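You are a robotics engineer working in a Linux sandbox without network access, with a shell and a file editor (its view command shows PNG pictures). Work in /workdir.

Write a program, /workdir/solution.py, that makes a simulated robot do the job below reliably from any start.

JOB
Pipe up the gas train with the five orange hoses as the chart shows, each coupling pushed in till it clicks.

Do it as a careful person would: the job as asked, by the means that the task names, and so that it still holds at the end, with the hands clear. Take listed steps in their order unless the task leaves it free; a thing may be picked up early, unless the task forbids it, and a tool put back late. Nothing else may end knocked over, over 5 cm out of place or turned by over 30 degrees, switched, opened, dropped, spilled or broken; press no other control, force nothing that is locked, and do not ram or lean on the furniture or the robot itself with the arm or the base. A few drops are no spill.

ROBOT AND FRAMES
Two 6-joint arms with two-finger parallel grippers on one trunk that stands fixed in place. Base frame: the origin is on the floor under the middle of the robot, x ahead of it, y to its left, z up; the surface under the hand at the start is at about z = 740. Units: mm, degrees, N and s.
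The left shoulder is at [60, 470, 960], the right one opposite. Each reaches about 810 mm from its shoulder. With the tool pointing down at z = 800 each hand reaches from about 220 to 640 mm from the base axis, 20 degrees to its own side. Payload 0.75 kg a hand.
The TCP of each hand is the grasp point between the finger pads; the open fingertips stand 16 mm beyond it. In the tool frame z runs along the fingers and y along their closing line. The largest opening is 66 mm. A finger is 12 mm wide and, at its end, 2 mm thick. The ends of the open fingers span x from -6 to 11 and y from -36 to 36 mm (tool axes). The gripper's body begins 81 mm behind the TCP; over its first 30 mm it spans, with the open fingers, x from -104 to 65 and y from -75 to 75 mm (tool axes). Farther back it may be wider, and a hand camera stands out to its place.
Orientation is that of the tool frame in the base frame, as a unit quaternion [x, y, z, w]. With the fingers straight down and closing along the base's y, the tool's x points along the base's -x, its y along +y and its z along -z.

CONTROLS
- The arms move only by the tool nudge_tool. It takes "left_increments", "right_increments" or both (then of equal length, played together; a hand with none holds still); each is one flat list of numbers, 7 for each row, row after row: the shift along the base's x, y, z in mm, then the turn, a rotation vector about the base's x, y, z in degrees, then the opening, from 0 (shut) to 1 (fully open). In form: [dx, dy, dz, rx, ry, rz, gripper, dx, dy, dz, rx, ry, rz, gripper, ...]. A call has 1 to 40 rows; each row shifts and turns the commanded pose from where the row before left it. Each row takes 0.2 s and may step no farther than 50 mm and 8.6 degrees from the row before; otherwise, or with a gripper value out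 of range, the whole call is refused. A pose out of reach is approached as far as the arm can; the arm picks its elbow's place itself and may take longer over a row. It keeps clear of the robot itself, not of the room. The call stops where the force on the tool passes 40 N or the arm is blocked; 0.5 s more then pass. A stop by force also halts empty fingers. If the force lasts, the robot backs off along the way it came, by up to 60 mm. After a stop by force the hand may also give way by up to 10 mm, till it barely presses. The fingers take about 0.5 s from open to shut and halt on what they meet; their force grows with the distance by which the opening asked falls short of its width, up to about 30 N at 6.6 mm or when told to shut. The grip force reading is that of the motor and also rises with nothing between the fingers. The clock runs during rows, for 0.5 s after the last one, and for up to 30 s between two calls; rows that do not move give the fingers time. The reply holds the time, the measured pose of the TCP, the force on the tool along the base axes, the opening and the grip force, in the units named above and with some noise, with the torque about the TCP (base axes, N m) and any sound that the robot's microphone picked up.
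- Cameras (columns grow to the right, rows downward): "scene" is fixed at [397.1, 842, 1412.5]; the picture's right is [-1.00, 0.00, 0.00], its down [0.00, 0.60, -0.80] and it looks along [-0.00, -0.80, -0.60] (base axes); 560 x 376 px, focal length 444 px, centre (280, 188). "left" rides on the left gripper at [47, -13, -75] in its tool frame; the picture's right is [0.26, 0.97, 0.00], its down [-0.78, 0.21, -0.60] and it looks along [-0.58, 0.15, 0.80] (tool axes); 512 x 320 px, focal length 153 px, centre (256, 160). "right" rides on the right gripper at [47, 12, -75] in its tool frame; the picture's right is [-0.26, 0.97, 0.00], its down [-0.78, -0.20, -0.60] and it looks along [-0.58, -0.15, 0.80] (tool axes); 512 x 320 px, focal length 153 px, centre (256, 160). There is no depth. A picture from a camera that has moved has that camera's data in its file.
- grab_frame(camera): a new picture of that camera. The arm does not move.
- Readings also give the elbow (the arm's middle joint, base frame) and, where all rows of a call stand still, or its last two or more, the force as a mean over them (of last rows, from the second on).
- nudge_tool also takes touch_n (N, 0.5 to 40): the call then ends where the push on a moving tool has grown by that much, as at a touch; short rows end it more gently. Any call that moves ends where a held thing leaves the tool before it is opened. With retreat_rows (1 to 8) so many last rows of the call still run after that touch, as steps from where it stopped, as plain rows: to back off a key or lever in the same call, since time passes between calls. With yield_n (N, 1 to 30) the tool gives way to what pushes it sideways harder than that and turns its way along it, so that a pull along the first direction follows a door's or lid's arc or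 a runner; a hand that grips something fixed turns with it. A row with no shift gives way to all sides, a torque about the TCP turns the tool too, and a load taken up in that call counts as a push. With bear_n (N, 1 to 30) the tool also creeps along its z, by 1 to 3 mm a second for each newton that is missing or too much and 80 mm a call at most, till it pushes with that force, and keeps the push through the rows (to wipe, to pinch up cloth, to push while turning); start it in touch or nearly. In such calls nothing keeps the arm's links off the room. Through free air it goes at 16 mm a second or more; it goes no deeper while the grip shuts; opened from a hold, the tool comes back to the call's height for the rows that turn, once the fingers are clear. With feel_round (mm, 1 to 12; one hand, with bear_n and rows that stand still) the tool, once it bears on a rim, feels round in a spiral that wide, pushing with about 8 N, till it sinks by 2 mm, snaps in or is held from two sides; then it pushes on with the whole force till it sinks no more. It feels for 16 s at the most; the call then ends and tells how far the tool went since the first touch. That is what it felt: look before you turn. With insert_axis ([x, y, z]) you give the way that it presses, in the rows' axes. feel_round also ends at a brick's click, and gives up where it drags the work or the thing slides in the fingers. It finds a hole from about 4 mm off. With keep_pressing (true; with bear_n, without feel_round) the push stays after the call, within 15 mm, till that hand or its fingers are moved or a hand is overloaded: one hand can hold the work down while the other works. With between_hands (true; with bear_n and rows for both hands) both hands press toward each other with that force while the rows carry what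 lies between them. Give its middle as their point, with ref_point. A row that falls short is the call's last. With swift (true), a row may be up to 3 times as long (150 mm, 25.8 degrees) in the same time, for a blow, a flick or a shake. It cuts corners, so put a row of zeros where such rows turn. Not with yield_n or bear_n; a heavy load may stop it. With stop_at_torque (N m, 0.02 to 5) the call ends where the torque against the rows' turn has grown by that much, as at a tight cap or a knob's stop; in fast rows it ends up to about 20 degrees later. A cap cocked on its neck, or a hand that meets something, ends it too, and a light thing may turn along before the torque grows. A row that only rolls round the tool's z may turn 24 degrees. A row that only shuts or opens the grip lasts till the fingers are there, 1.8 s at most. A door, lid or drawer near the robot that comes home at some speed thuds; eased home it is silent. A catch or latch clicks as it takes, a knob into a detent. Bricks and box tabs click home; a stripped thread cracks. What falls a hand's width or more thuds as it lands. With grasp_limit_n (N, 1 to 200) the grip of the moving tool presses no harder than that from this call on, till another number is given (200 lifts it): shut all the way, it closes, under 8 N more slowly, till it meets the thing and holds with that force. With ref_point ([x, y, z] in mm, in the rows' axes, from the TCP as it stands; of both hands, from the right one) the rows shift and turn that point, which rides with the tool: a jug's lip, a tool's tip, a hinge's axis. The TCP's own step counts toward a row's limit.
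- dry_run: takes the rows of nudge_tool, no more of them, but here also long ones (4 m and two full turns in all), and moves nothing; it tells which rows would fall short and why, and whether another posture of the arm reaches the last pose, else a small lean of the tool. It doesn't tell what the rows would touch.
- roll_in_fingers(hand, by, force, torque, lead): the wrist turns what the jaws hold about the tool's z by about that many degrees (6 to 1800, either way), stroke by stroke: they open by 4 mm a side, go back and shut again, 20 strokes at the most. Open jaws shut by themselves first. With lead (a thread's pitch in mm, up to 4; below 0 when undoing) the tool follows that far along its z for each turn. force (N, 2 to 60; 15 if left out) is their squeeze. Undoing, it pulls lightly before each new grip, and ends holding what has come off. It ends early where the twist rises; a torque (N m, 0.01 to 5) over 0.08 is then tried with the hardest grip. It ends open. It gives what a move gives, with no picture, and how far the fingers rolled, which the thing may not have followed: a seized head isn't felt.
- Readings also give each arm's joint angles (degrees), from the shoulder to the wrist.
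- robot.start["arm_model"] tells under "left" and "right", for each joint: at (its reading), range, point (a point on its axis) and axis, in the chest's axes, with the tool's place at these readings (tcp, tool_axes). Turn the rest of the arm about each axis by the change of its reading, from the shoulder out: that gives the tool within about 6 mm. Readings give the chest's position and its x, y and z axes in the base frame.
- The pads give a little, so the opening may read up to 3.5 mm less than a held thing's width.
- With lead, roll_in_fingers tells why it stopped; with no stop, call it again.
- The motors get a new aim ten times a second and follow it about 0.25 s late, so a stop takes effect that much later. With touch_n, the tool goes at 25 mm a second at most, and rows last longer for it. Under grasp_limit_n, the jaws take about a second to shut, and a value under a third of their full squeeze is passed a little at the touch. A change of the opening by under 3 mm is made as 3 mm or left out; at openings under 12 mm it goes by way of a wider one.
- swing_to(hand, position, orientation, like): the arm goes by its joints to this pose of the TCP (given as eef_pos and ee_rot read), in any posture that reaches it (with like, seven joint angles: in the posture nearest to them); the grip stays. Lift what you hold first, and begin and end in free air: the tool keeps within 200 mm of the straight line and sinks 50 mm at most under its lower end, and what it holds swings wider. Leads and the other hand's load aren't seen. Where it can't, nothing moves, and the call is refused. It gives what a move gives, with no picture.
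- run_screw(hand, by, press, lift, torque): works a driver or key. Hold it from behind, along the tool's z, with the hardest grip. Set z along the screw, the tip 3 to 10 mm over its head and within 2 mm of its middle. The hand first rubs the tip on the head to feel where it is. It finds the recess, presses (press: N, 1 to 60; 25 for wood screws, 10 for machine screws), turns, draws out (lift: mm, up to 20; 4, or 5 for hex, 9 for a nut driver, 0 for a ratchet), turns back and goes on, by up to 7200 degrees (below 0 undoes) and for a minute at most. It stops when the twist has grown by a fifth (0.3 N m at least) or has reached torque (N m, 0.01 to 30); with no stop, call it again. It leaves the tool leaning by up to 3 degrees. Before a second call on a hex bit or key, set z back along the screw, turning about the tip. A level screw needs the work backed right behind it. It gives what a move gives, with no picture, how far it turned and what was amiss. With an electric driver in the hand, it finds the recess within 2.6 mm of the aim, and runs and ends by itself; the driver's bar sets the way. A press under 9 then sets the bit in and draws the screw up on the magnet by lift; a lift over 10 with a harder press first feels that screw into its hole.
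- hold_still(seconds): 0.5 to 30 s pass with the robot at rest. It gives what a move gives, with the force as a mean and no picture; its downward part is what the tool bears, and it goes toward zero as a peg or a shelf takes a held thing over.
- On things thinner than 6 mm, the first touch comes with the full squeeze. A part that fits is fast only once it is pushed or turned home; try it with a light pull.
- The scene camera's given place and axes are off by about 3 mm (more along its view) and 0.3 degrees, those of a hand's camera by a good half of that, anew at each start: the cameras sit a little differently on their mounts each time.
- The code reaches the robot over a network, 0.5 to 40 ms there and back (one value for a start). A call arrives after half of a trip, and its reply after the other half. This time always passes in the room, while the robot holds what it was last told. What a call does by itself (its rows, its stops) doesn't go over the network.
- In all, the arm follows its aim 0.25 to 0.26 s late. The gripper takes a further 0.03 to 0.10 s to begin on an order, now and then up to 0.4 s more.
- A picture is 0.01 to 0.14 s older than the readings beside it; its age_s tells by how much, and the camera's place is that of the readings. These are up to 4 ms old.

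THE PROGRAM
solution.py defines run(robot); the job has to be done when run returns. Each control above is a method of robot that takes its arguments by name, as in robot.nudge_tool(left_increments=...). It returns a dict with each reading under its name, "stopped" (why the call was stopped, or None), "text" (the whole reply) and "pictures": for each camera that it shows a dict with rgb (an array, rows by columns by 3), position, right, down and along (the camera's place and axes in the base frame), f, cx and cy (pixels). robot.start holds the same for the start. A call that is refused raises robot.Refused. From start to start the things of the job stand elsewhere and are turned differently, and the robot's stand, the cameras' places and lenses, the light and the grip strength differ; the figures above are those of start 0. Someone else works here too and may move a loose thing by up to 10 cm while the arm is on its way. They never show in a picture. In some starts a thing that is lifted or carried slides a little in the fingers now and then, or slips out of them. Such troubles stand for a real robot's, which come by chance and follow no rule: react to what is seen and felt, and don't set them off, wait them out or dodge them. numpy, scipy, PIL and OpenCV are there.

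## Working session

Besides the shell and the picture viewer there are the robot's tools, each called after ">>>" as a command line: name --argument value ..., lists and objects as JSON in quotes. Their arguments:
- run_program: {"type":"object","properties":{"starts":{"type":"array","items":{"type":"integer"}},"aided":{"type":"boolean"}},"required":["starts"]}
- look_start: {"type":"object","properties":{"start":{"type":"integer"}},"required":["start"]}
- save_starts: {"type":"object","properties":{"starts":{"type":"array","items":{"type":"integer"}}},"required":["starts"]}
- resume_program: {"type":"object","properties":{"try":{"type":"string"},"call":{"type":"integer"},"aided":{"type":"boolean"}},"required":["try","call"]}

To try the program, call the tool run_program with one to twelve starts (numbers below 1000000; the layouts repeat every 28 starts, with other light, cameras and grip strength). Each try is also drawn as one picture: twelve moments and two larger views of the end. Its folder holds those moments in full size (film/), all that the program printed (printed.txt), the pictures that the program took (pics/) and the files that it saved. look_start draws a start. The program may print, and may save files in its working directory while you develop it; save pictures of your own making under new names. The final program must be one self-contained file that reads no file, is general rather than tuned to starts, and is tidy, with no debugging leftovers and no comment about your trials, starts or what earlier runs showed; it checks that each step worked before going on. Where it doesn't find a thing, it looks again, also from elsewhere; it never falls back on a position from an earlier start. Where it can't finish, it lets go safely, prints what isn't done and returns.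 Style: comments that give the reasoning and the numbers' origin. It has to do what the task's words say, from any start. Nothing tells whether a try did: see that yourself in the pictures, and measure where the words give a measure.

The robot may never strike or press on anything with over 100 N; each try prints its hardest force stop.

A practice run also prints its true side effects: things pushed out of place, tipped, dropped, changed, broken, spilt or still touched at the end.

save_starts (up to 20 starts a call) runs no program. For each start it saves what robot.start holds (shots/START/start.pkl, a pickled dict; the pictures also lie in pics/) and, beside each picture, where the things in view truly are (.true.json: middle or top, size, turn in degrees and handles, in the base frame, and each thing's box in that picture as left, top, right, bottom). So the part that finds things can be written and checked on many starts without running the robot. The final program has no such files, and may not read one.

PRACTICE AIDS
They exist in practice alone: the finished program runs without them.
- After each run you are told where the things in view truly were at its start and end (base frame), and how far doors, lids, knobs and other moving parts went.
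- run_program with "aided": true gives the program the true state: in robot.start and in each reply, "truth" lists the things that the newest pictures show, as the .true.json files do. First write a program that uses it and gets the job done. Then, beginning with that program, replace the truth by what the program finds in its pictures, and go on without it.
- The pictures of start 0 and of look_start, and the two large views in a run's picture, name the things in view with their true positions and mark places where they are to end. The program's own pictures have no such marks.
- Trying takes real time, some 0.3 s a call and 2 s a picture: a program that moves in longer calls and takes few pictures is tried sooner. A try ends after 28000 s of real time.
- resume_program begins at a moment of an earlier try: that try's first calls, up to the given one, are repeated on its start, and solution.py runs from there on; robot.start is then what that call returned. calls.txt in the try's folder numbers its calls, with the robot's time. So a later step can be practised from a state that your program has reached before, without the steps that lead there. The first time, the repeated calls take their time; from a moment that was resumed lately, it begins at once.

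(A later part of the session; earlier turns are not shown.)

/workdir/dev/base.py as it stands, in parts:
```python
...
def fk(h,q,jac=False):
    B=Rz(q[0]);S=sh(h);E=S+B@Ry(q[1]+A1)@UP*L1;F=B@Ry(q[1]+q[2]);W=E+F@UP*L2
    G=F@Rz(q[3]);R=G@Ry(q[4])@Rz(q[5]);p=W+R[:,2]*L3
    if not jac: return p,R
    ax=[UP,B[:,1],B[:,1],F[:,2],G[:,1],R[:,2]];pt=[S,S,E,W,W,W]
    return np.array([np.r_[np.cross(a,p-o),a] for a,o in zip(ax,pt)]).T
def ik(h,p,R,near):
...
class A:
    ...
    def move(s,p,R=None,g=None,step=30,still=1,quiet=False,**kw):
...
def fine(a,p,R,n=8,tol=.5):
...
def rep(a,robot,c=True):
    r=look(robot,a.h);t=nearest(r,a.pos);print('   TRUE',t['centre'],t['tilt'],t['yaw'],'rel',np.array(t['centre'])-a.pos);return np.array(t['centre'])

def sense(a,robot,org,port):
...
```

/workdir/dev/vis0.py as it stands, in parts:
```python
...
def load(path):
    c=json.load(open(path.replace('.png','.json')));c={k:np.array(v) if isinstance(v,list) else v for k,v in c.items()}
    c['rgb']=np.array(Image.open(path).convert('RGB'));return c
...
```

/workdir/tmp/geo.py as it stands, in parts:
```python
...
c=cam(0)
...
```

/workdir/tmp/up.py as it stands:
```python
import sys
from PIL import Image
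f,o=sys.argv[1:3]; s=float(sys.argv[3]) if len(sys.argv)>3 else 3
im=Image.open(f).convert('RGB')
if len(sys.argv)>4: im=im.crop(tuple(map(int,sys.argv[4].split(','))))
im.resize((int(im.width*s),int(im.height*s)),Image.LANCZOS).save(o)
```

```bash
cd /workdir; cat runs/010_start0/printed.txt | head -60
```

```text
   SEEN tip-socket [ 2.4  0.6 -5.4] axis [ 0.9 -0.1] held [-5.8 -2.  12.2] 0.65 TRUE [555.0, 255.0, 884.0] 0
l cmd [545.8 253.5 874.5] err [ 4.1 -1.7 10.4] dq [ 0.    0.43  0.73 -0.43 -0.61  0.31] F [-4.5, 2.0, 12.1] w 14.5  50.3
  > time: 50.3
   SEEN tip-socket [ 2.5  0.7 -8.1] axis [ 0.6 -0.1] held [-5.6 -1.7 12.5] 0.67 TRUE [555.0, 255.0, 882.0] 0
    F [-2.5  2.3 12.4] [0.04, -0.1, 0.06]
l cmd [543.7 254.7 866.2] err [ 6.5 -2.8 17.9] dq [-0.02  1.08  0.97 -0.74 -0.83 -0.13] F [-5.0, 2.9, 17.6] w 14.5  51.7
  > time: 51.7
   SEEN tip-socket [ 3.8  1.  -8.5] axis [2.1 0.2] held [-6.3 -1.8 12.7] 0.67 TRUE [555.0, 255.0, 881.0] 0
    F [-4.7  3.5 17.4] [0.27, -0.18, 0.02]
l cmd [541.8 256.  859.5] err [ 8.5 -4.1 24.6] dq [-0.01  1.55  1.11 -1.16 -0.96 -0.12] F [-5.8, 4.0, 21.7] w 14.5  53.1
  > time: 53.1
   SEEN tip-socket [ 5.   1.3 -8.2] axis [4.3 0.6] held [-6.6 -1.7 13. ] 0.66 TRUE [555.0, 255.0, 881.0] 0
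    F [-5.3  3.8 21.2] [0.2, 0.0, -0.03]
l cmd [539.7 257.2 853.7] err [10.6 -5.2 30.4] dq [-0.02  1.97  1.28 -1.67 -1.14 -0.02] F [-5.5, 3.8, 23.2] w 14.5  54.5
  > time: 54.5
   SEEN tip-socket [ 5.   1.3 -8.1] axis [5.4 0.9] held [-6.5 -1.8 12.8] 0.64 TRUE [555.0, 255.0, 881.0] 1
    F [-5.2  3.9 24.1] [0.29, -0.17, 0.05]
l cmd [537.4 258.5 847.9] err [13.  -6.4 36.1] dq [-0.    2.36  1.59 -1.87 -1.37 -0.12] F [-5.5, 3.7, 27.7] w 14.5  56.0
  > time: 56.0
   SEEN tip-socket [ 4.6  1.3 -8.2] axis [4.8 0.8] held [-6.4 -1.7 12.5] 0.65 TRUE [555.0, 255.0, 881.0] 1
    F [-5.8  4.  28. ] [0.29, 0.0, -0.13]
l cmd [535.1 259.9 842.1] err [15.3 -7.8 41.9] dq [-0.    2.79  1.87 -2.36 -1.55 -0.16] F [-6.6, 4.7, 30.3] w 14.5  57.4
  > time: 57.4
   SEEN tip-socket [ 4.9  1.4 -8.2] axis [5.1 0.9] held [-6.6 -1.8 12.6] 0.66 TRUE [555.0, 255.0, 881.0] 1
    F [-6.5  4.2 30.5] [0.4, -0.25, 0.03]
l cmd [532.7 261.2 836.4] err [17.8 -9.  47.6] dq [-0.02  3.21  2.07 -2.77 -1.82 -0.07] F [-6.8, 4.9, 34.2] w 14.5  58.8
  > time: 58.8
   SEEN tip-socket [ 5.3  1.4 -8.2] axis [5.2 0.8] held [-6.6 -1.8 12.8] 0.66 TRUE [555.0, 255.0, 881.0] 1
    F [-5.9  5.4 34.2] [0.37, -0.1, -0.34]
l cmd [530.3 262.7 830.8] err [ 20.3 -10.4  53.2] dq [-0.02  3.63  2.25 -3.18 -2.   -0.09] F [-4.7, 4.6, 37.6] w 14.5  60.2
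  > time: 60.2
   SEEN tip-socket [ 4.8  1.2 -8.3] axis [4.3 0.5] held [-6.3 -1.9 12.7] 0.67 TRUE [555.0, 255.0, 881.0] 1
    F [-5.5  5.  36.6] [0.51, -0.25, -0.21]
l cmd [550.  251.6 884.1] err [0. 0. 0.] dq [-0.01 -0.09  0.24  0.31 -0.01 -0.33] F [-3.2, 0.3, 2.3] w 14.5 stopped in row 3 (left hand): the force on the tool passed its limit at 40 N (the readings are from after the stop); the commanded pose is now the measured one 61.2
  > time: 61.2 | stops so far: 1, the hardest at 40 N | stopped in row 3 (left hand): the force on the tool passed its limit at 40 N (the readings are from after the stop); the commanded pose is now the measured one
   SEEN tip-socket [ 5.2  1.3 -8.2] axis [4.9 0.7] held [-6.6 -1.8 12.9] 0.64 TRUE [555.0, 255.0, 881.0] 1
    F [-3.9  4.3 39.6] [0.08, 0.02, 0.06]
l cmd [524.7 264.9 819.8] err [ 25.7 -12.5  64.4] dq [-0.11  4.49  2.76 -3.71 -2.32 -0.43] F [4.5, -1.5, 32.8] w 14.5  63.1
  > time: 63.1 | stops so far: 1, the hardest at 40 N
   SEEN tip-socket [ 3.4  0.8 -8.6] axis [ 2.2 -0.1] held [-6.  -2.  12.2] 0.68 TRUE [555.0, 255.0, 881.0] 1
l cmd [550.4 252.4 884.2] err [-0.3 -0.8 -0.1] dq [ 0.15 -0.08  0.25  0.3  -0.07 -0.37] F [-6.0, 0.4, 2.9] w 14.5  64.9
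  > time: 64.9 | stops so far: 1, the hardest at 40 N
   SEEN tip-socket [ 3.9  1.  -8.4] axis [2.7 0.2] held [-6.2 -1.8 12.7] 0.67 TRUE [555.0, 255.0, 881.0] 1
```

```bash
cd /workdir; ls runs/010_start0/pics | tail -5; f=$(ls runs/010_start0/pics/*left.png | tail -1); python tmp/up.py $f tmp/a.png 2
```

```text
093_left.png
095_left.json
095_left.png
097_left.json
097_left.png
```

View /workdir/tmp/a.png

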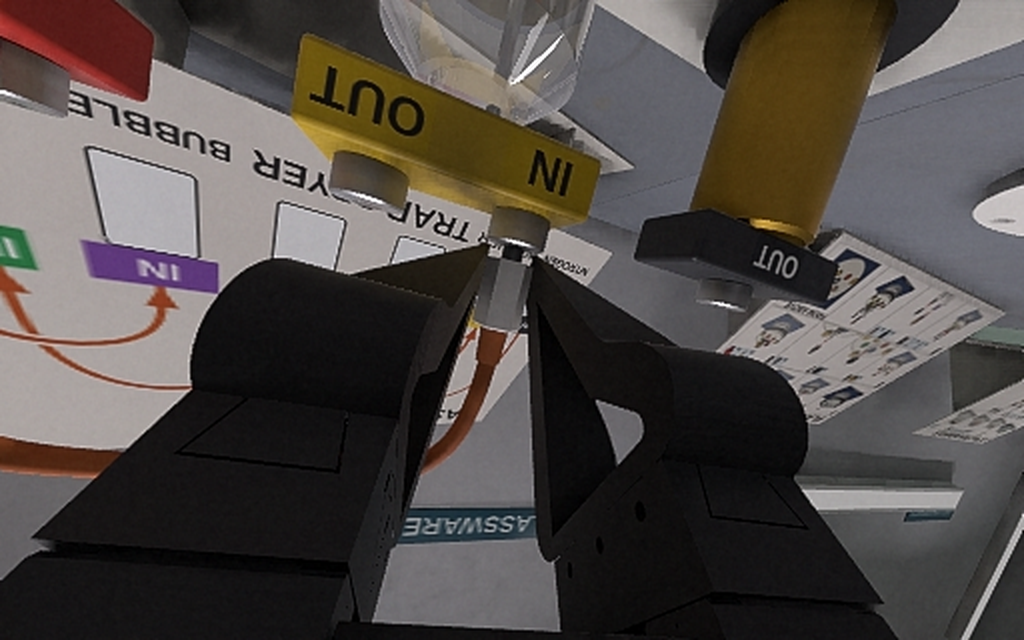

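```bash
cd /workdir; cat > dev/e6.py <<'EOF'
def brief(r): print('  >',' | '.join(l for l in r['text'].split('\n') if not l.startswith(('right','chest','left'))))
KJ=np.array([100,150,160,25,60,10.])
def main(robot):
    org=np.array([559,56,0.])
    L=A(robot,'left');L.g=0
    def push(n,still=3):
        q=ik('left',L.pos,L.rot,L.q);J=fk('left',q,True);J[:3]/=1000
        dq=J.T@np.r_[0,0,-n,0,0,0]/KJ
        dq+=np.sign(dq)*np.radians([0,.5,.3,0,.3,0])
        r=L.move(*fk('left',q+dq),still=still);brief(r);rep(L,robot);return r
    push(2)
    L.move(L.pos,L.rot);L.move(L.p,g=.35,still=3);p0=L.pos;R0=L.rot
    fine(L,p0+[0,0,9],R0);print(L.pos-p0);L.move(L.p,g=0,still=5);rep(L,robot);print(L.pos-p0)
    L.held=(np.array([1.7,-2,16.]),np.c_[[0,1,0],np.cross([.866,0,.5],[0,1,0]),[.866,0,.5]])
    sense(L,robot,org,194.5)
    for n in (1,3,5,7,9,11,13,15,17):
        r=push(n)
        if 'click' in r['text']: break
    print(r['text'],[k for k in r])
    r=L.move(L.pos,L.rot,still=3);brief(r);sense(L,robot,org,194.5)
    for n in (-1,-3,-5,-7,-9,-12,-15):
        r=push(n)
EOF
cat dev/vis0.py dev/base.py dev/e6.py > solution.py
```

```text
(no output)
```

>>> resume_program --try "runs/007_start0" --call 59 --aided true

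```text
start 0: the program ran to its end; ended at 86 s after 49 calls; force stops 0; side effects: gas hose1 a is still touched; picture: runs/011_start0/film.png
truly, at the start (base frame, mm): gas hose middle [286.0, 160.0, 744.0]; hose coupling middle [273.0, 341.0, 747.0], turned 3.0 degrees; hose coupling middle [295.0, -21.0, 747.0], turned -177.0 degrees; gas hose middle [381.0, 18.0, 744.0]; hose coupling middle [412.0, 197.0, 747.0], turned -10.0 degrees; hose coupling middle [343.0, -160.0, 747.0], turned 168.0 degrees; gas hose middle [490.0, 121.0, 744.0]; hose coupling middle [487.0, 301.0, 747.0], turned 5.0 degrees; hose coupling middle [464.0, -58.0, 747.0], turned 169.0 degrees; gas hose middle [433.0, -101.0, 744.0]; hose coupling middle [444.0, 81.0, 747.0], turned -5.0 degrees; hose coupling middle [427.0, -282.0, 747.0], turned 180.0 degrees; gas hose middle [465.0, 189.0, 745.0]; hose coupling middle [440.0, 369.0, 747.0], turned 6.0 degrees; hose coupling middle [493.0, 10.0, 748.0], turned -169.0 degrees; hose chart middle [755.0, 175.0, 913.0], turned -107.0 degrees
truly, at the end (base frame, mm): gas hose middle [286.0, 160.0, 744.0]; hose coupling middle [273.0, 341.0, 747.0], turned 3.0 degrees; hose coupling middle [295.0, -21.0, 747.0], turned -177.0 degrees; gas hose middle [547.0, 151.0, 902.0]; hose coupling middle [555.0, 255.0, 878.0], turned 98.0 degrees; gas hose middle [490.0, 121.0, 744.0]; hose coupling middle [487.0, 302.0, 747.0], turned 5.0 degrees; hose coupling middle [469.0, -59.0, 747.0], turned 170.0 degrees; gas hose middle [436.0, -100.0, 744.0]; hose coupling middle [444.0, 81.0, 747.0], turned -3.0 degrees; hose coupling middle [426.0, -282.0, 747.0], turned 178.0 degrees; gas hose middle [464.0, 189.0, 745.0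]; hose coupling middle [440.0, 369.0, 747.0], turned 6.0 degrees; hose coupling middle [495.0, 10.0, 748.0], turned -167.0 degrees; hose chart middle [755.0, 175.0, 913.0], turned -107.0 degrees; yellow tray middle [400.0, -505.0, 757.0], turned -90.0 degrees
_ft_force: [-1.0, -0.8, 0.5]
right_mean force: [-0.17, 0.1, 0.25]
right_torque: [-0.03, 0.03, -0.01]
right_grip_width: 66.0
right_finger_force: 0.0
right_joint angles: [32.0, -7.1, 0.0, 97.2, 0.2, 91.0, 31.8]
right_elbow: [79.1, -458.0, 1264.9]
left joints allow a turn about the tool's z of: [300.0, -40.0]
chest position: [-0.6, -0.3, 959.9]
chest axes: [[1.0, 0.0, 0.0006], [0.0, 1.0, 0.0003], [-0.0006, -0.0003, 1.0]] ['stopped', 'text', 'time', 'left_eef_pos', 'left_ee_rot', 'left_ft_force', 'left_mean force', 'left_torque', 'left_grip_width', 'left_finger_force', 'left_joint angles', 'left_elbow', 'right_eef_pos', 'right_ee_rot', 'right_ft_force', 'right_mean force', 'right_torque', 'right_grip_width', 'right_finger_force', 'right_joint angles', 'right_elbow', "left joints allow a turn about the tool's z of", 'chest position', 'chest axes', 'truth', 'pictures']
l cmd [550.8 252.8 884.5] err [-0.4 -0.7 -0.1] dq [ 0.14 -0.2   0.21  0.34 -0.11 -0.25] F [-9.9, 4.7, 9.4] w 14.5  76.3
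  > time: 76.3
   SEEN tip-socket [  0.4  -0.1 -19.8] axis [ 1.5 -0.9] held [ 5.3 -1.9 15.5] 0.34 TRUE [555.0, 255.0, 877.0] 1
l cmd [553.3 251.1 894.3] err [-3.1  0.9 -9.7] dq [ 0.13 -0.87 -0.14  0.65  0.17 -0.23] F [-5.1, 3.9, 2.5] w 14.5  77.7
  > time: 77.7
   TRUE [555.0, 255.0, 877.0] 1 98.0 rel [ 4.8  3.  -7.6]
l cmd [554.9 250.  900.5] err [ -4.7   1.9 -16. ] dq [ 0.03 -1.24 -0.51  0.7   0.58 -0.09] F [-7.4, 4.3, 0.7] w 14.5  79.1
  > time: 79.1
   TRUE [555.0, 255.0, 877.0] 1 98.0 rel [ 4.8  3.1 -7.5]
l cmd [556.7 249.  906.5] err [ -6.6   2.9 -21.9] dq [-0.03 -1.56 -0.86  0.89  0.86  0.04] F [-8.7, 3.9, -0.3] w 14.5  80.4
  > time: 80.4
   TRUE [555.0, 255.0, 877.0] 1 98.0 rel [ 4.9  3.1 -7.6]
l cmd [558.3 248.1 912.8] err [ -8.2   3.7 -28.2] dq [ 0.06 -1.97 -0.9   1.77  1.   -0.22] F [-8.2, 5.6, -3.5] w 14.5  81.7
  > time: 81.7
   TRUE [555.0, 255.0, 877.0] 1 98.0 rel [ 4.9  3.2 -7.6]
l cmd [560.  247.2 919. ] err [ -9.9   4.5 -34.4] dq [ 0.05 -2.46 -1.15  2.07  1.21 -0.1 ] F [-6.5, 2.7, -5.5] w 14.5  83.1
  > time: 83.1
   TRUE [555.0, 255.0, 877.0] 1 98.0 rel [ 4.9  3.3 -7.6]
l cmd [562.3 245.9 928.3] err [-12.3   5.7 -43.7] dq [ 0.02 -3.03 -1.55  2.59  1.59 -0.01] F [-9.2, 4.5, -11.2] w 14.5  84.4
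  > time: 84.4
   TRUE [555.0, 255.0, 877.0] 1 98.0 rel [ 5.   3.4 -7.6]
l cmd [564.5 244.6 937.8] err [-14.3   6.7 -51.7] dq [ 0.08 -3.61 -1.93  2.71  1.47 -0.03] F [-10.1, 4.4, -13.3] w 14.5  85.7
  > time: 85.7
   TRUE [555.0, 255.0, 878.0] 1 98.0 rel [ 4.8  3.7 -8.1]
```

```bash
cd /workdir; cat runs/011_start0/printed.txt | head -90
```

```text
l cmd [545.8 253.5 874.5] err [ 4.3 -1.7 10.5] dq [ 0.    0.43  0.73 -0.43 -0.41  0.21] F [-3.2, 1.6, 12.7] w 14.5  50.2
  > time: 50.2
   TRUE [555.0, 255.0, 882.0] 1 99.0 rel [ 4.9  3.2 -3. ]
l cmd [550.1 251.8 885. ] err [-0.1  0.   0. ] dq [ 0.03 -0.15  0.07  0.08 -0.14  0.01] F [-4.1, 3.4, 7.7] w 14.5  51.1
l cmd [550.1 251.8 885. ] err [-0.5  0.2 -0.4] dq [ 0.03 -0.15  0.17  0.48 -0.14 -0.39] F [-1.0, 1.1, 0.2] w 23.5  53.3
[ 0.8 -0.2 10. ]
l cmd [552.3 256.9 910.4] err [ -1.8  -5.  -15.3] dq [ 0.48 -1.96  0.47 -0.05  0.27  0.43] F [3.9, -3.1, -0.1] w 14.5  62.8
   TRUE [555.0, 254.0, 882.0] 1 99.0 rel [  4.5   2.1 -13.1]
[ 0.9 -0.1 10.5]
   SEEN tip-socket [ 3.1  0.8 -8.1] axis [3.9 0.8] held [ 4.1 -2.1 15.7] 0.68 TRUE [555.0, 254.0, 882.0] 1
l cmd [547.6 252.9 885.3] err [ 3.5 -1.   8.9] dq [-0.09  0.51  0.53 -0.53 -0.34  0.19] F [-8.4, 4.3, 14.7] w 14.5  64.2
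  > time: 64.2
   TRUE [555.0, 254.0, 881.0] 1 99.0 rel [  3.9   2.1 -13.2]
l cmd [546.1 254.  878.3] err [ 5.4 -2.  15.5] dq [ 0.02  0.84  0.77 -0.78 -0.83  0.11] F [-9.3, 4.8, 16.1] w 14.5  65.5
  > time: 65.5
   TRUE [556.0, 254.0, 881.0] 2 98.0 rel [  4.5   2.  -12.8]
l cmd [544.4 255.3 872. ] err [ 7.  -3.1 17.7] dq [ 0.01  0.9   1.12 -0.91 -0.83 -0.14] F [-5.0, 3.0, 17.4] w 14.5  66.8
  > time: 66.8 | heard: snap
   TRUE [556.0, 255.0, 877.0] 2 98.0 rel [  4.6   2.8 -12.7]
l cmd [542.  256.7 862.1] err [ 9.5 -4.4 27.4] dq [-0.01  1.73  1.19 -1.44 -0.97  0.08] F [-6.8, 5.3, 21.7] w 14.5  68.2
  > time: 68.2
   TRUE [556.0, 255.0, 877.0] 2 98.0 rel [  4.5   2.7 -12.5]
l cmd [539.9 258.  856. ] err [11.7 -5.6 33.4] dq [ 0.03  2.14  1.54 -1.77 -1.35 -0.04] F [-8.4, 5.1, 26.3] w 14.5  69.5
  > time: 69.5
   TRUE [556.0, 255.0, 877.0] 2 99.0 rel [  4.4   2.6 -12.4]
l cmd [537.7 259.4 850.1] err [13.9 -7.  39.2] dq [ 0.02  2.6   1.77 -1.88 -1.55 -0.17] F [-7.4, 5.0, 29.2] w 14.5  70.8
  > time: 70.8
   TRUE [556.0, 255.0, 877.0] 2 99.0 rel [  4.4   2.6 -12.3]
l cmd [535.3 260.6 844.3] err [15.8 -8.  43.9] dq [-0.01  2.92  1.99 -2.17 -1.63 -0.04] F [-4.8, 4.0, 28.4] w 14.5  72.1
  > time: 72.1
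   TRUE [555.0, 255.0, 877.0] 1 98.0 rel [  3.9   2.4 -11.2]
l cmd [532.3 262.1 837.7] err [18.8 -9.4 49.9] dq [-0.03  3.37  2.28 -2.67 -1.77 -0.13] F [-3.6, 3.5, 32.5] w 14.5  73.5
  > time: 73.5
   TRUE [555.0, 255.0, 877.0] 0 98.0 rel [  3.9   2.3 -10.6]
l cmd [529.8 263.6 831.5] err [ 21.  -10.8  53. ] dq [-0.02  3.52  2.42 -3.21 -1.83  0.2 ] F [-3.9, 5.4, 35.4] w 14.5  74.8
  > time: 74.8
   TRUE [555.0, 255.0, 877.0] 1 98.0 rel [ 4.2  2.2 -7.5]
time: 74.8
left_eef_pos: [550.8, 252.8, 884.5]
left_ee_rot: [-0.069, 0.856, 0.048, 0.511]
left_ft_force: [-3.9, 5.4, 35.4]
left_mean force: [-3.23, 4.6, 35.07]
left_torque: [0.36, -0.27, -0.18]
left_grip_width: 14.5
left_finger_force: 30.3
left_joint angles: [38.0, 28.4, 0.0, 107.8, -98.4, 41.4, 128.1]
left_elbow: [214.0, 350.0, 1196.0]
right_eef_pos: [329.4, -300.8, 1064.6]
right_ee_rot: [-0.002, 1.0, -0.004, -0.009]
right_ft_force: [-1.0, -0.8, 0.5]
right_mean force: [-0.17, 0.1, 0.25]
right_torque: [-0.03, 0.03, -0.01]
right_grip_width: 66.0
right_finger_force: 0.0
right_joint angles: [32.0, -7.1, 0.0, 97.2, 0.2, 91.0, 31.8]
right_elbow: [79.1, -458.0, 1264.9]
left joints allow a turn about the tool's z of: [300.0, -40.0]
chest position: [-0.6, -0.3, 959.9]
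chest axes: [[1.0, 0.0, 0.0006], [0.0, 1.0, 0.0003], [-0.0006, -0.0003, 1.0]] ['stopped', 'text', 'time', 'left_eef_pos', 'left_ee_rot', 'left_ft_force', 'left_mean force', 'left_torque', 'left_grip_width', 'left_finger_force', 'left_joint angles', 'left_elbow', 'right_eef_pos', 'right_ee_rot', 'right_ft_force', 'right_mean force', 'right_torque', 'right_grip_width', 'right_finger_force', 'right_joint angles', 'right_elbow', "left joints allow a turn about the tool's z of", 'chest position', 'chest axes', 'truth', 'pictures']
l cmd [550.8 252.8 884.5] err [-0.4 -0.7 -0.1] dq [ 0.14 -0.2   0.21  0.34 -0.11 -0.25] F [-9.9, 4.7, 9.4] w 14.5  76.3
  > time: 76.3
   SEEN tip-socket [  0.4  -0.1 -19.8] axis [ 1.5 -0.9] held [ 5.3 -1.9 15.5] 0.34 TRUE [555.0, 255.0, 877.0] 1
l cmd [553.3 251.1 894.3] err [-3.1  0.9 -9.7] dq [ 0.13 -0.87 -0.14  0.65  0.17 -0.23] F [-5.1, 3.9, 2.5] w 14.5  77.7
  > time: 77.7
   TRUE [555.0, 255.0, 877.0] 1 98.0 rel [ 4.8  3.  -7.6]
l cmd [554.9 250.  900.5] err [ -4.7   1.9 -16. ] dq [ 0.03 -1.24 -0.51  0.7   0.58 -0.09] F [-7.4, 4.3, 0.7] w 14.5  79.1
  > time: 79.1
   TRUE [555.0, 255.0, 877.0] 1 98.0 rel [ 4.8  3.1 -7.5]
l cmd [556.7 249.  906.5] err [ -6.6   2.9 -21.9] dq [-0.03 -1.56 -0.86  0.89  0.86  0.04] F [-8.7, 3.9, -0.3] w 14.5  80.4
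  > time: 80.4
   TRUE [555.0, 255.0, 877.0] 1 98.0 rel [ 4.9  3.1 -7.6]
l cmd [558.3 248.1 912.8] err [ -8.2   3.7 -28.2] dq [ 0.06 -1.97 -0.9   1.77  1.   -0.22] F [-8.2, 5.6, -3.5] w 14.5  81.7
  > time: 81.7
   TRUE [555.0, 255.0, 877.0] 1 98.0 rel [ 4.9  3.2 -7.6]
l cmd [560.  247.2 919. ] err [ -9.9   4.5 -34.4] dq [ 0.05 -2.46 -1.15  2.07  1.21 -0.1 ] F [-6.5, 2.7, -5.5] w 14.5  83.1
  > time: 83.1
   TRUE [555.0, 255.0, 877.0] 1 98.0 rel [ 4.9  3.3 -7.6]
l cmd [562.3 245.9 928.3] err [-12.3   5.7 -43.7] dq [ 0.02 -3.03 -1.55  2.59  1.59 -0.01] F [-9.2, 4.5, -11.2] w 14.5  84.4
  > time: 84.4
   TRUE [555.0, 255.0, 877.0] 1 98.0 rel [ 5.   3.4 -7.6]
l cmd [564.5 244.6 937.8] err [-14.3   6.7 -51.7] dq [ 0.08 -3.61 -1.93  2.71  1.47 -0.03] F [-10.1, 4.4, -13.3] w 14.5  85.7
  > time: 85.7
   TRUE [555.0, 255.0, 878.0] 1 98.0 rel [ 4.8  3.7 -8.1]
```

```bash
cd /workdir; mkdir -p src; cat > src/a_kin.py <<'EOF'
"""Pipe up the gas train: five hoses, ten push-in couplings.

Units are mm, N and radians (degrees where a name or a call says so). "World" is the base frame
as pinned to the rack by the hand cameras; "read" poses are those that the motors report.
"""
import cv2
import numpy as np
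from scipy.spatial.transform import Rotation

UP = np.array([0., 0., 1.])
DEG = np.pi / 180
norm = np.linalg.norm


def unit(v):
    return v / np.maximum(norm(v, axis=-1, keepdims=True), 1e-9)


def turn(rotvec):
    return Rotation.from_rotvec(rotvec).as_matrix()


def turn_of(matrix):
    return Rotation.from_matrix(matrix).as_rotvec()


def heading(azimuth):
    return np.array([np.cos(azimuth), np.sin(azimuth), 0.])


def about(axis, angle):
    """Rotation matrices about the y (1) or z (2) axis, for any array of angles."""
    i, j = (axis + 1) % 3, (axis + 2) % 3
    m = np.zeros(np.shape(angle) + (3, 3))
    m[..., axis, axis] = 1
    m[..., i, i] = m[..., j, j] = np.cos(angle)
    m[..., j, i] = np.sin(angle)
    m[..., i, j] = -m[..., j, i]
    return m


def pointing(azimuth, pitch):
    """Tool axes with the fingers raised by pitch from straight down, toward the azimuth."""
    return about(2, azimuth) @ about(1, np.pi - pitch)


# ---------------------------------------------------------------- kinematics

# Link lengths and joint ranges (less a margin) as robot.start["arm_model"] gives them.
SHOULDER = {"left": np.array([60., 470., 960.]), "right": np.array([60., -470., 960.])}
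UPPER_ARM, CRANK, FOREARM, HAND = np.hypot(60, 300), np.arctan2(60, 300), 300., 199.8
JOINT_LOW = np.array([-170, -100, 6, -170, -100, -170]) * DEG
JOINT_HIGH = np.array([170, 66, 172, 170, 120, 170]) * DEG
JOINT_SIGN = {"left": np.array([-1, 1, 1, -1, 1, -1]), "right": np.ones(6)}
LEVER = np.array([500., 500., 400., 130., 200., 40.])  # mm at the TCP for a radian of each joint


def chain(side, q):
    """Elbow, wrist, TCP, tool axes and the six joint axes, for joint angles of shape (..., 6)."""
    q = np.moveaxis(np.asarray(q), -1, 0)
    waist = about(2, q[0])
    elbow = SHOULDER[side] + (waist @ about(1, q[1] + CRANK))[..., 2] * UPPER_ARM
    fore = waist @ about(1, q[1] + q[2])
    wrist = elbow + fore[..., 2] * FOREARM
    rolled = fore @ about(2, q[3])
    tool = rolled @ about(1, q[4]) @ about(2, q[5])
    axes = [waist[..., 2], waist[..., 1], waist[..., 1], fore[..., 2], rolled[..., 1], tool[..., 2]]
    return elbow, wrist, wrist + tool[..., 2] * HAND, tool, axes


def forward(side, q):
    return chain(side, q)[2:4]


def jacobian(side, q, point=None):
    """Shift of a point on the tool (the TCP if none) and the tool's turn, for each joint."""
    elbow, wrist, tcp, _, axes = chain(side, q)
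    pivots = np.array([SHOULDER[side], SHOULDER[side], elbow, wrist, wrist, wrist])
    axes = np.array(axes)
    return np.c_[np.cross(axes, (tcp if point is None else point) - pivots), axes].T


def inverse(side, tcp, tool):
    """All joint solutions within range, elbow up: the wrist may be flipped either way."""
    reach = tcp - tool[:, 2] * HAND - SHOULDER[side]
    span = norm(reach)
    if not 120 < span < UPPER_ARM + FOREARM - 6:
        return []
    waist, lean = np.arctan2(reach[1], reach[0]), np.arctan2(np.hypot(*reach[:2]), reach[2])
    upper = lean - np.arccos((UPPER_ARM**2 + span**2 - FOREARM**2) / (2 * UPPER_ARM * span))
    fore = lean + np.arccos((FOREARM**2 + span**2 - UPPER_ARM**2) / (2 * FOREARM * span))
    m = (about(2, waist) @ about(1, fore)).T @ tool
    found = [np.array([waist, upper - CRANK, fore - upper + CRANK, np.arctan2(s * m[1, 2], s * m[0, 2]),
                       s * np.arccos(np.clip(m[2, 2], -1, 1)), np.arctan2(s * m[2, 1], -s * m[2, 0])])
             for s in (1, -1)]
    return [q for q in found if (q > JOINT_LOW).all() and (q < JOINT_HIGH).all()]


def follow(side, q, tcp, tool, stiffness=8.):
    """Joint angles near q for a pose near it. Damped, so that a stretched-out wrist does not
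    spin for a small turn; the position counts for more than the orientation."""
    start, weight = q, np.array([1, 1, 1, 60, 60, 60.])
    for _ in range(4):
        at, axes = forward(side, q)
        miss = np.r_[tcp - at, turn_of(tool @ axes.T)] * weight
        jac = jacobian(side, q) * weight[:, None]
        step = np.linalg.solve(jac.T @ jac + stiffness**2 * np.eye(6), jac.T @ miss + stiffness**2 * (start - q))
        q = np.clip(q + step, JOINT_LOW, JOINT_HIGH)
    return q
EOF
python - <<'EOF'
import pickle,numpy as np
s=pickle.load(open('/workdir/shots/0/start.pkl','rb'))
print([k for k in s]); print(s['arm_model']['left']); print(s['text'][-600:])
print({k:v for k,v in s['pictures']['left'].items() if k!='rgb'})
exec(open('/workdir/src/a_kin.py').read())
print(pointing(0,0),pointing(.3,1.05))
for i in range(0,28,4):
    s=pickle.load(open(f'/workdir/shots/{i}/start.pkl','rb'))
    for h in ('left','right'):
        q=np.radians(s[h+'_joint angles'])[[0,1,3,4,5,6]]*JOINT_SIGN[h]
        p,R=forward(h,q);c=s['pictures'][h];R=Rotation.from_quat(s[h+'_ee_rot']).as_matrix()
        print(i,h,s[h+'_eef_pos'],(p-s[h+'_eef_pos']).round(1),((c['position']-s[h+'_eef_pos'])@R).round(1),np.degrees(turn_of(R.T@np.c_[c['right'],c['down'],c['along']])).round(2),c['f'],s['chest position'])
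EOF
```

```text
['stopped', 'text', 'time', 'left_eef_pos', 'left_ee_rot', 'left_ft_force', 'left_torque', 'left_grip_width', 'left_finger_force', 'left_joint angles', 'left_elbow', 'right_eef_pos', 'right_ee_rot', 'right_ft_force', 'right_torque', 'right_grip_width', 'right_finger_force', 'right_joint angles', 'right_elbow', 'chest position', 'chest axes', 'pictures', 'arm_model']
{'at': [40.52, 7.35, 0.0, 83.19, 0.04, 90.66, 40.3], 'range': [[-175.0, 175.0], [-104.0, 70.0], [0.0, 0.0], [2.0, 178.0], [-175.0, 175.0], [-105.0, 126.0], [-175.0, 175.0]], 'point': [[60.0, 470.0, -48.0], [60.0, 470.0, 0.0], [60.0, 470.0, 0.0], [134.1, 406.7, 289.9], [286.1, 276.7, 288.0], [362.1, 211.8, 287.1], [360.4, 213.1, 182.4]], 'axis': [[0.0, 0.0, -1.0], [0.6497, 0.7602, 0.0], [0.0, 0.0, 0.0], [0.6497, 0.7602, 0.0], [-0.7601, 0.6497, 0.0095], [0.6497, 0.7602, -0.0008], [0.0165, -0.0131, 0.9998]], 'slides': [False, False, False, False, False, False, False], 'tcp': [358.9, 214.4, 87.4], 'tool_axes': [[-0.9999, 0.003, 0.0157], [0.0032, 0.9999, 0.013], [-0.0157, 0.0131, -0.9998]]}
08]
left_ft_force: [-1.9, 0.3, -0.6]
left_torque: [0.01, 0.02, 0.0]
left_grip_width: 66.0
left_finger_force: 0.1
left_joint angles: [40.5, 7.4, 0.0, 83.2, 0.0, 90.7, 40.3]
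left_elbow: [134.0, 407.0, 1250.2]
right_eef_pos: [283.9, -45.5, 1060.4]
right_ee_rot: [-0.003, 1.0, -0.01, -0.006]
right_ft_force: [1.1, 0.8, 0.7]
right_torque: [-0.03, -0.02, 0.03]
right_grip_width: 66.0
right_finger_force: 0.1
right_joint angles: [62.1, 27.4, 0.0, 50.9, 0.1, 103.1, 61.8]
right_elbow: [148.9, -300.8, 1198.9]
chest position: [-0.1, -0.1, 959.9]
chest axes: [[1.0, 0.0, 0.0], [0.0, 1.0, 0.0], [0.0, 0.0, 1.0]]
{'position': array([ 312.7,  200.6, 1123.3]), 'right': array([-0.2518,  0.9677,  0.0168]), 'down': array([0.7857, 0.1943, 0.5873]), 'along': array([ 0.565 ,  0.1611, -0.8092]), 'f': 152.8, 'cx': 256.0, 'cy': 160.0, 'age_s': 0.134}
[[-1.0000000e+00  0.0000000e+00  1.2246468e-16]
 [ 0.0000000e+00  1.0000000e+00  0.0000000e+00]
 [-1.2246468e-16  0.0000000e+00 -1.0000000e+00]] [[-0.47534778 -0.29552021  0.82868106]
 [-0.1470423   0.95533649  0.25634109]
 [-0.86742323  0.         -0.49757105]]
0 left [358.9, 214.4, 1047.4] [ 0.4 -0.  -0.5] [ 47.4 -13.1 -75.3] [-31.24 -23.96  72.46] 152.8 [-0.1, -0.1, 959.9]
0 right [283.9, -45.5, 1060.4] [ 0.5  0.1 -0.6] [ 46.8  12.  -76.7] [-25.73 -33.38 100.84] 152.8 [-0.1, -0.1, 959.9]
4 left [367.6, 199.0, 1004.9] [-0.  -0.6  0.1] [ 47.  -12.8 -75.1] [-31.28 -24.01  72.43] 152.8 [-0.0, 0.2, 960.0]
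4 right [277.1, -80.6, 1067.8] [-0.1  0.5 -0.4] [ 46.7  12.2 -76.9] [-25.78 -33.3  100.83] 152.8 [-0.0, 0.2, 960.0]
8 left [339.9, 94.9, 1004.4] [ 0.6  0.2 -0.1] [ 47.7 -12.1 -75.1] [-31.16 -23.94  72.36] 152.8 [0.2, -0.1, 960.0]
8 right [410.8, -335.8, 1047.7] [0.2 0.2 0. ] [ 47.7  12.2 -76.5] [-25.71 -33.32 100.74] 152.8 [0.2, -0.1, 960.0]
12 left [338.0, 103.1, 1004.5] [-0.3 -0.9  0.1] [ 47.8 -12.2 -75.3] [-31.2  -23.94  72.31] 152.8 [-0.1, 0.2, 959.9]
12 right [260.9, -123.9, 1073.3] [ 0.3  0.3 -0.5] [ 47.5  12.3 -76.6] [-25.76 -33.29 100.72] 152.8 [-0.1, 0.2, 959.9]
16 left [337.1, 106.4, 1004.8] [ 0.  -0.7 -0.1] [ 46.7 -12.4 -75.6] [-31.12 -24.01  72.26] 152.8 [-0.1, -0.0, 960.1]
16 right [374.6, -184.2, 1005.1] [0.1 0.5 0.1] [ 47.3  13.2 -76.1] [-25.76 -33.4  100.62] 152.8 [-0.1, -0.0, 960.1]
20 left [316.1, 159.2, 1066.0] [-0.1 -0.9 -0.2] [ 47.  -13.2 -75.2] [-31.05 -23.88  72.37] 152.8 [0.0, 0.0, 960.0]
20 right [267.6, -108.8, 1078.1] [ 0.2  0.3 -0.4] [ 46.8  12.3 -76.7] [-25.63 -33.27 100.87] 152.8 [0.0, 0.0, 960.0]
24 left [262.7, 122.6, 1069.4] [-0.1 -0.6 -0.3] [ 47.6 -12.1 -75.1] [-31.1  -23.89  72.45] 152.8 [0.0, 0.1, 959.9]
24 right [330.9, -122.3, 1034.8] [0.5 0.2 0. ] [ 47.6  12.3 -76.6] [-25.7  -33.29 100.82] 152.8 [0.0, 0.1, 959.9]
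```

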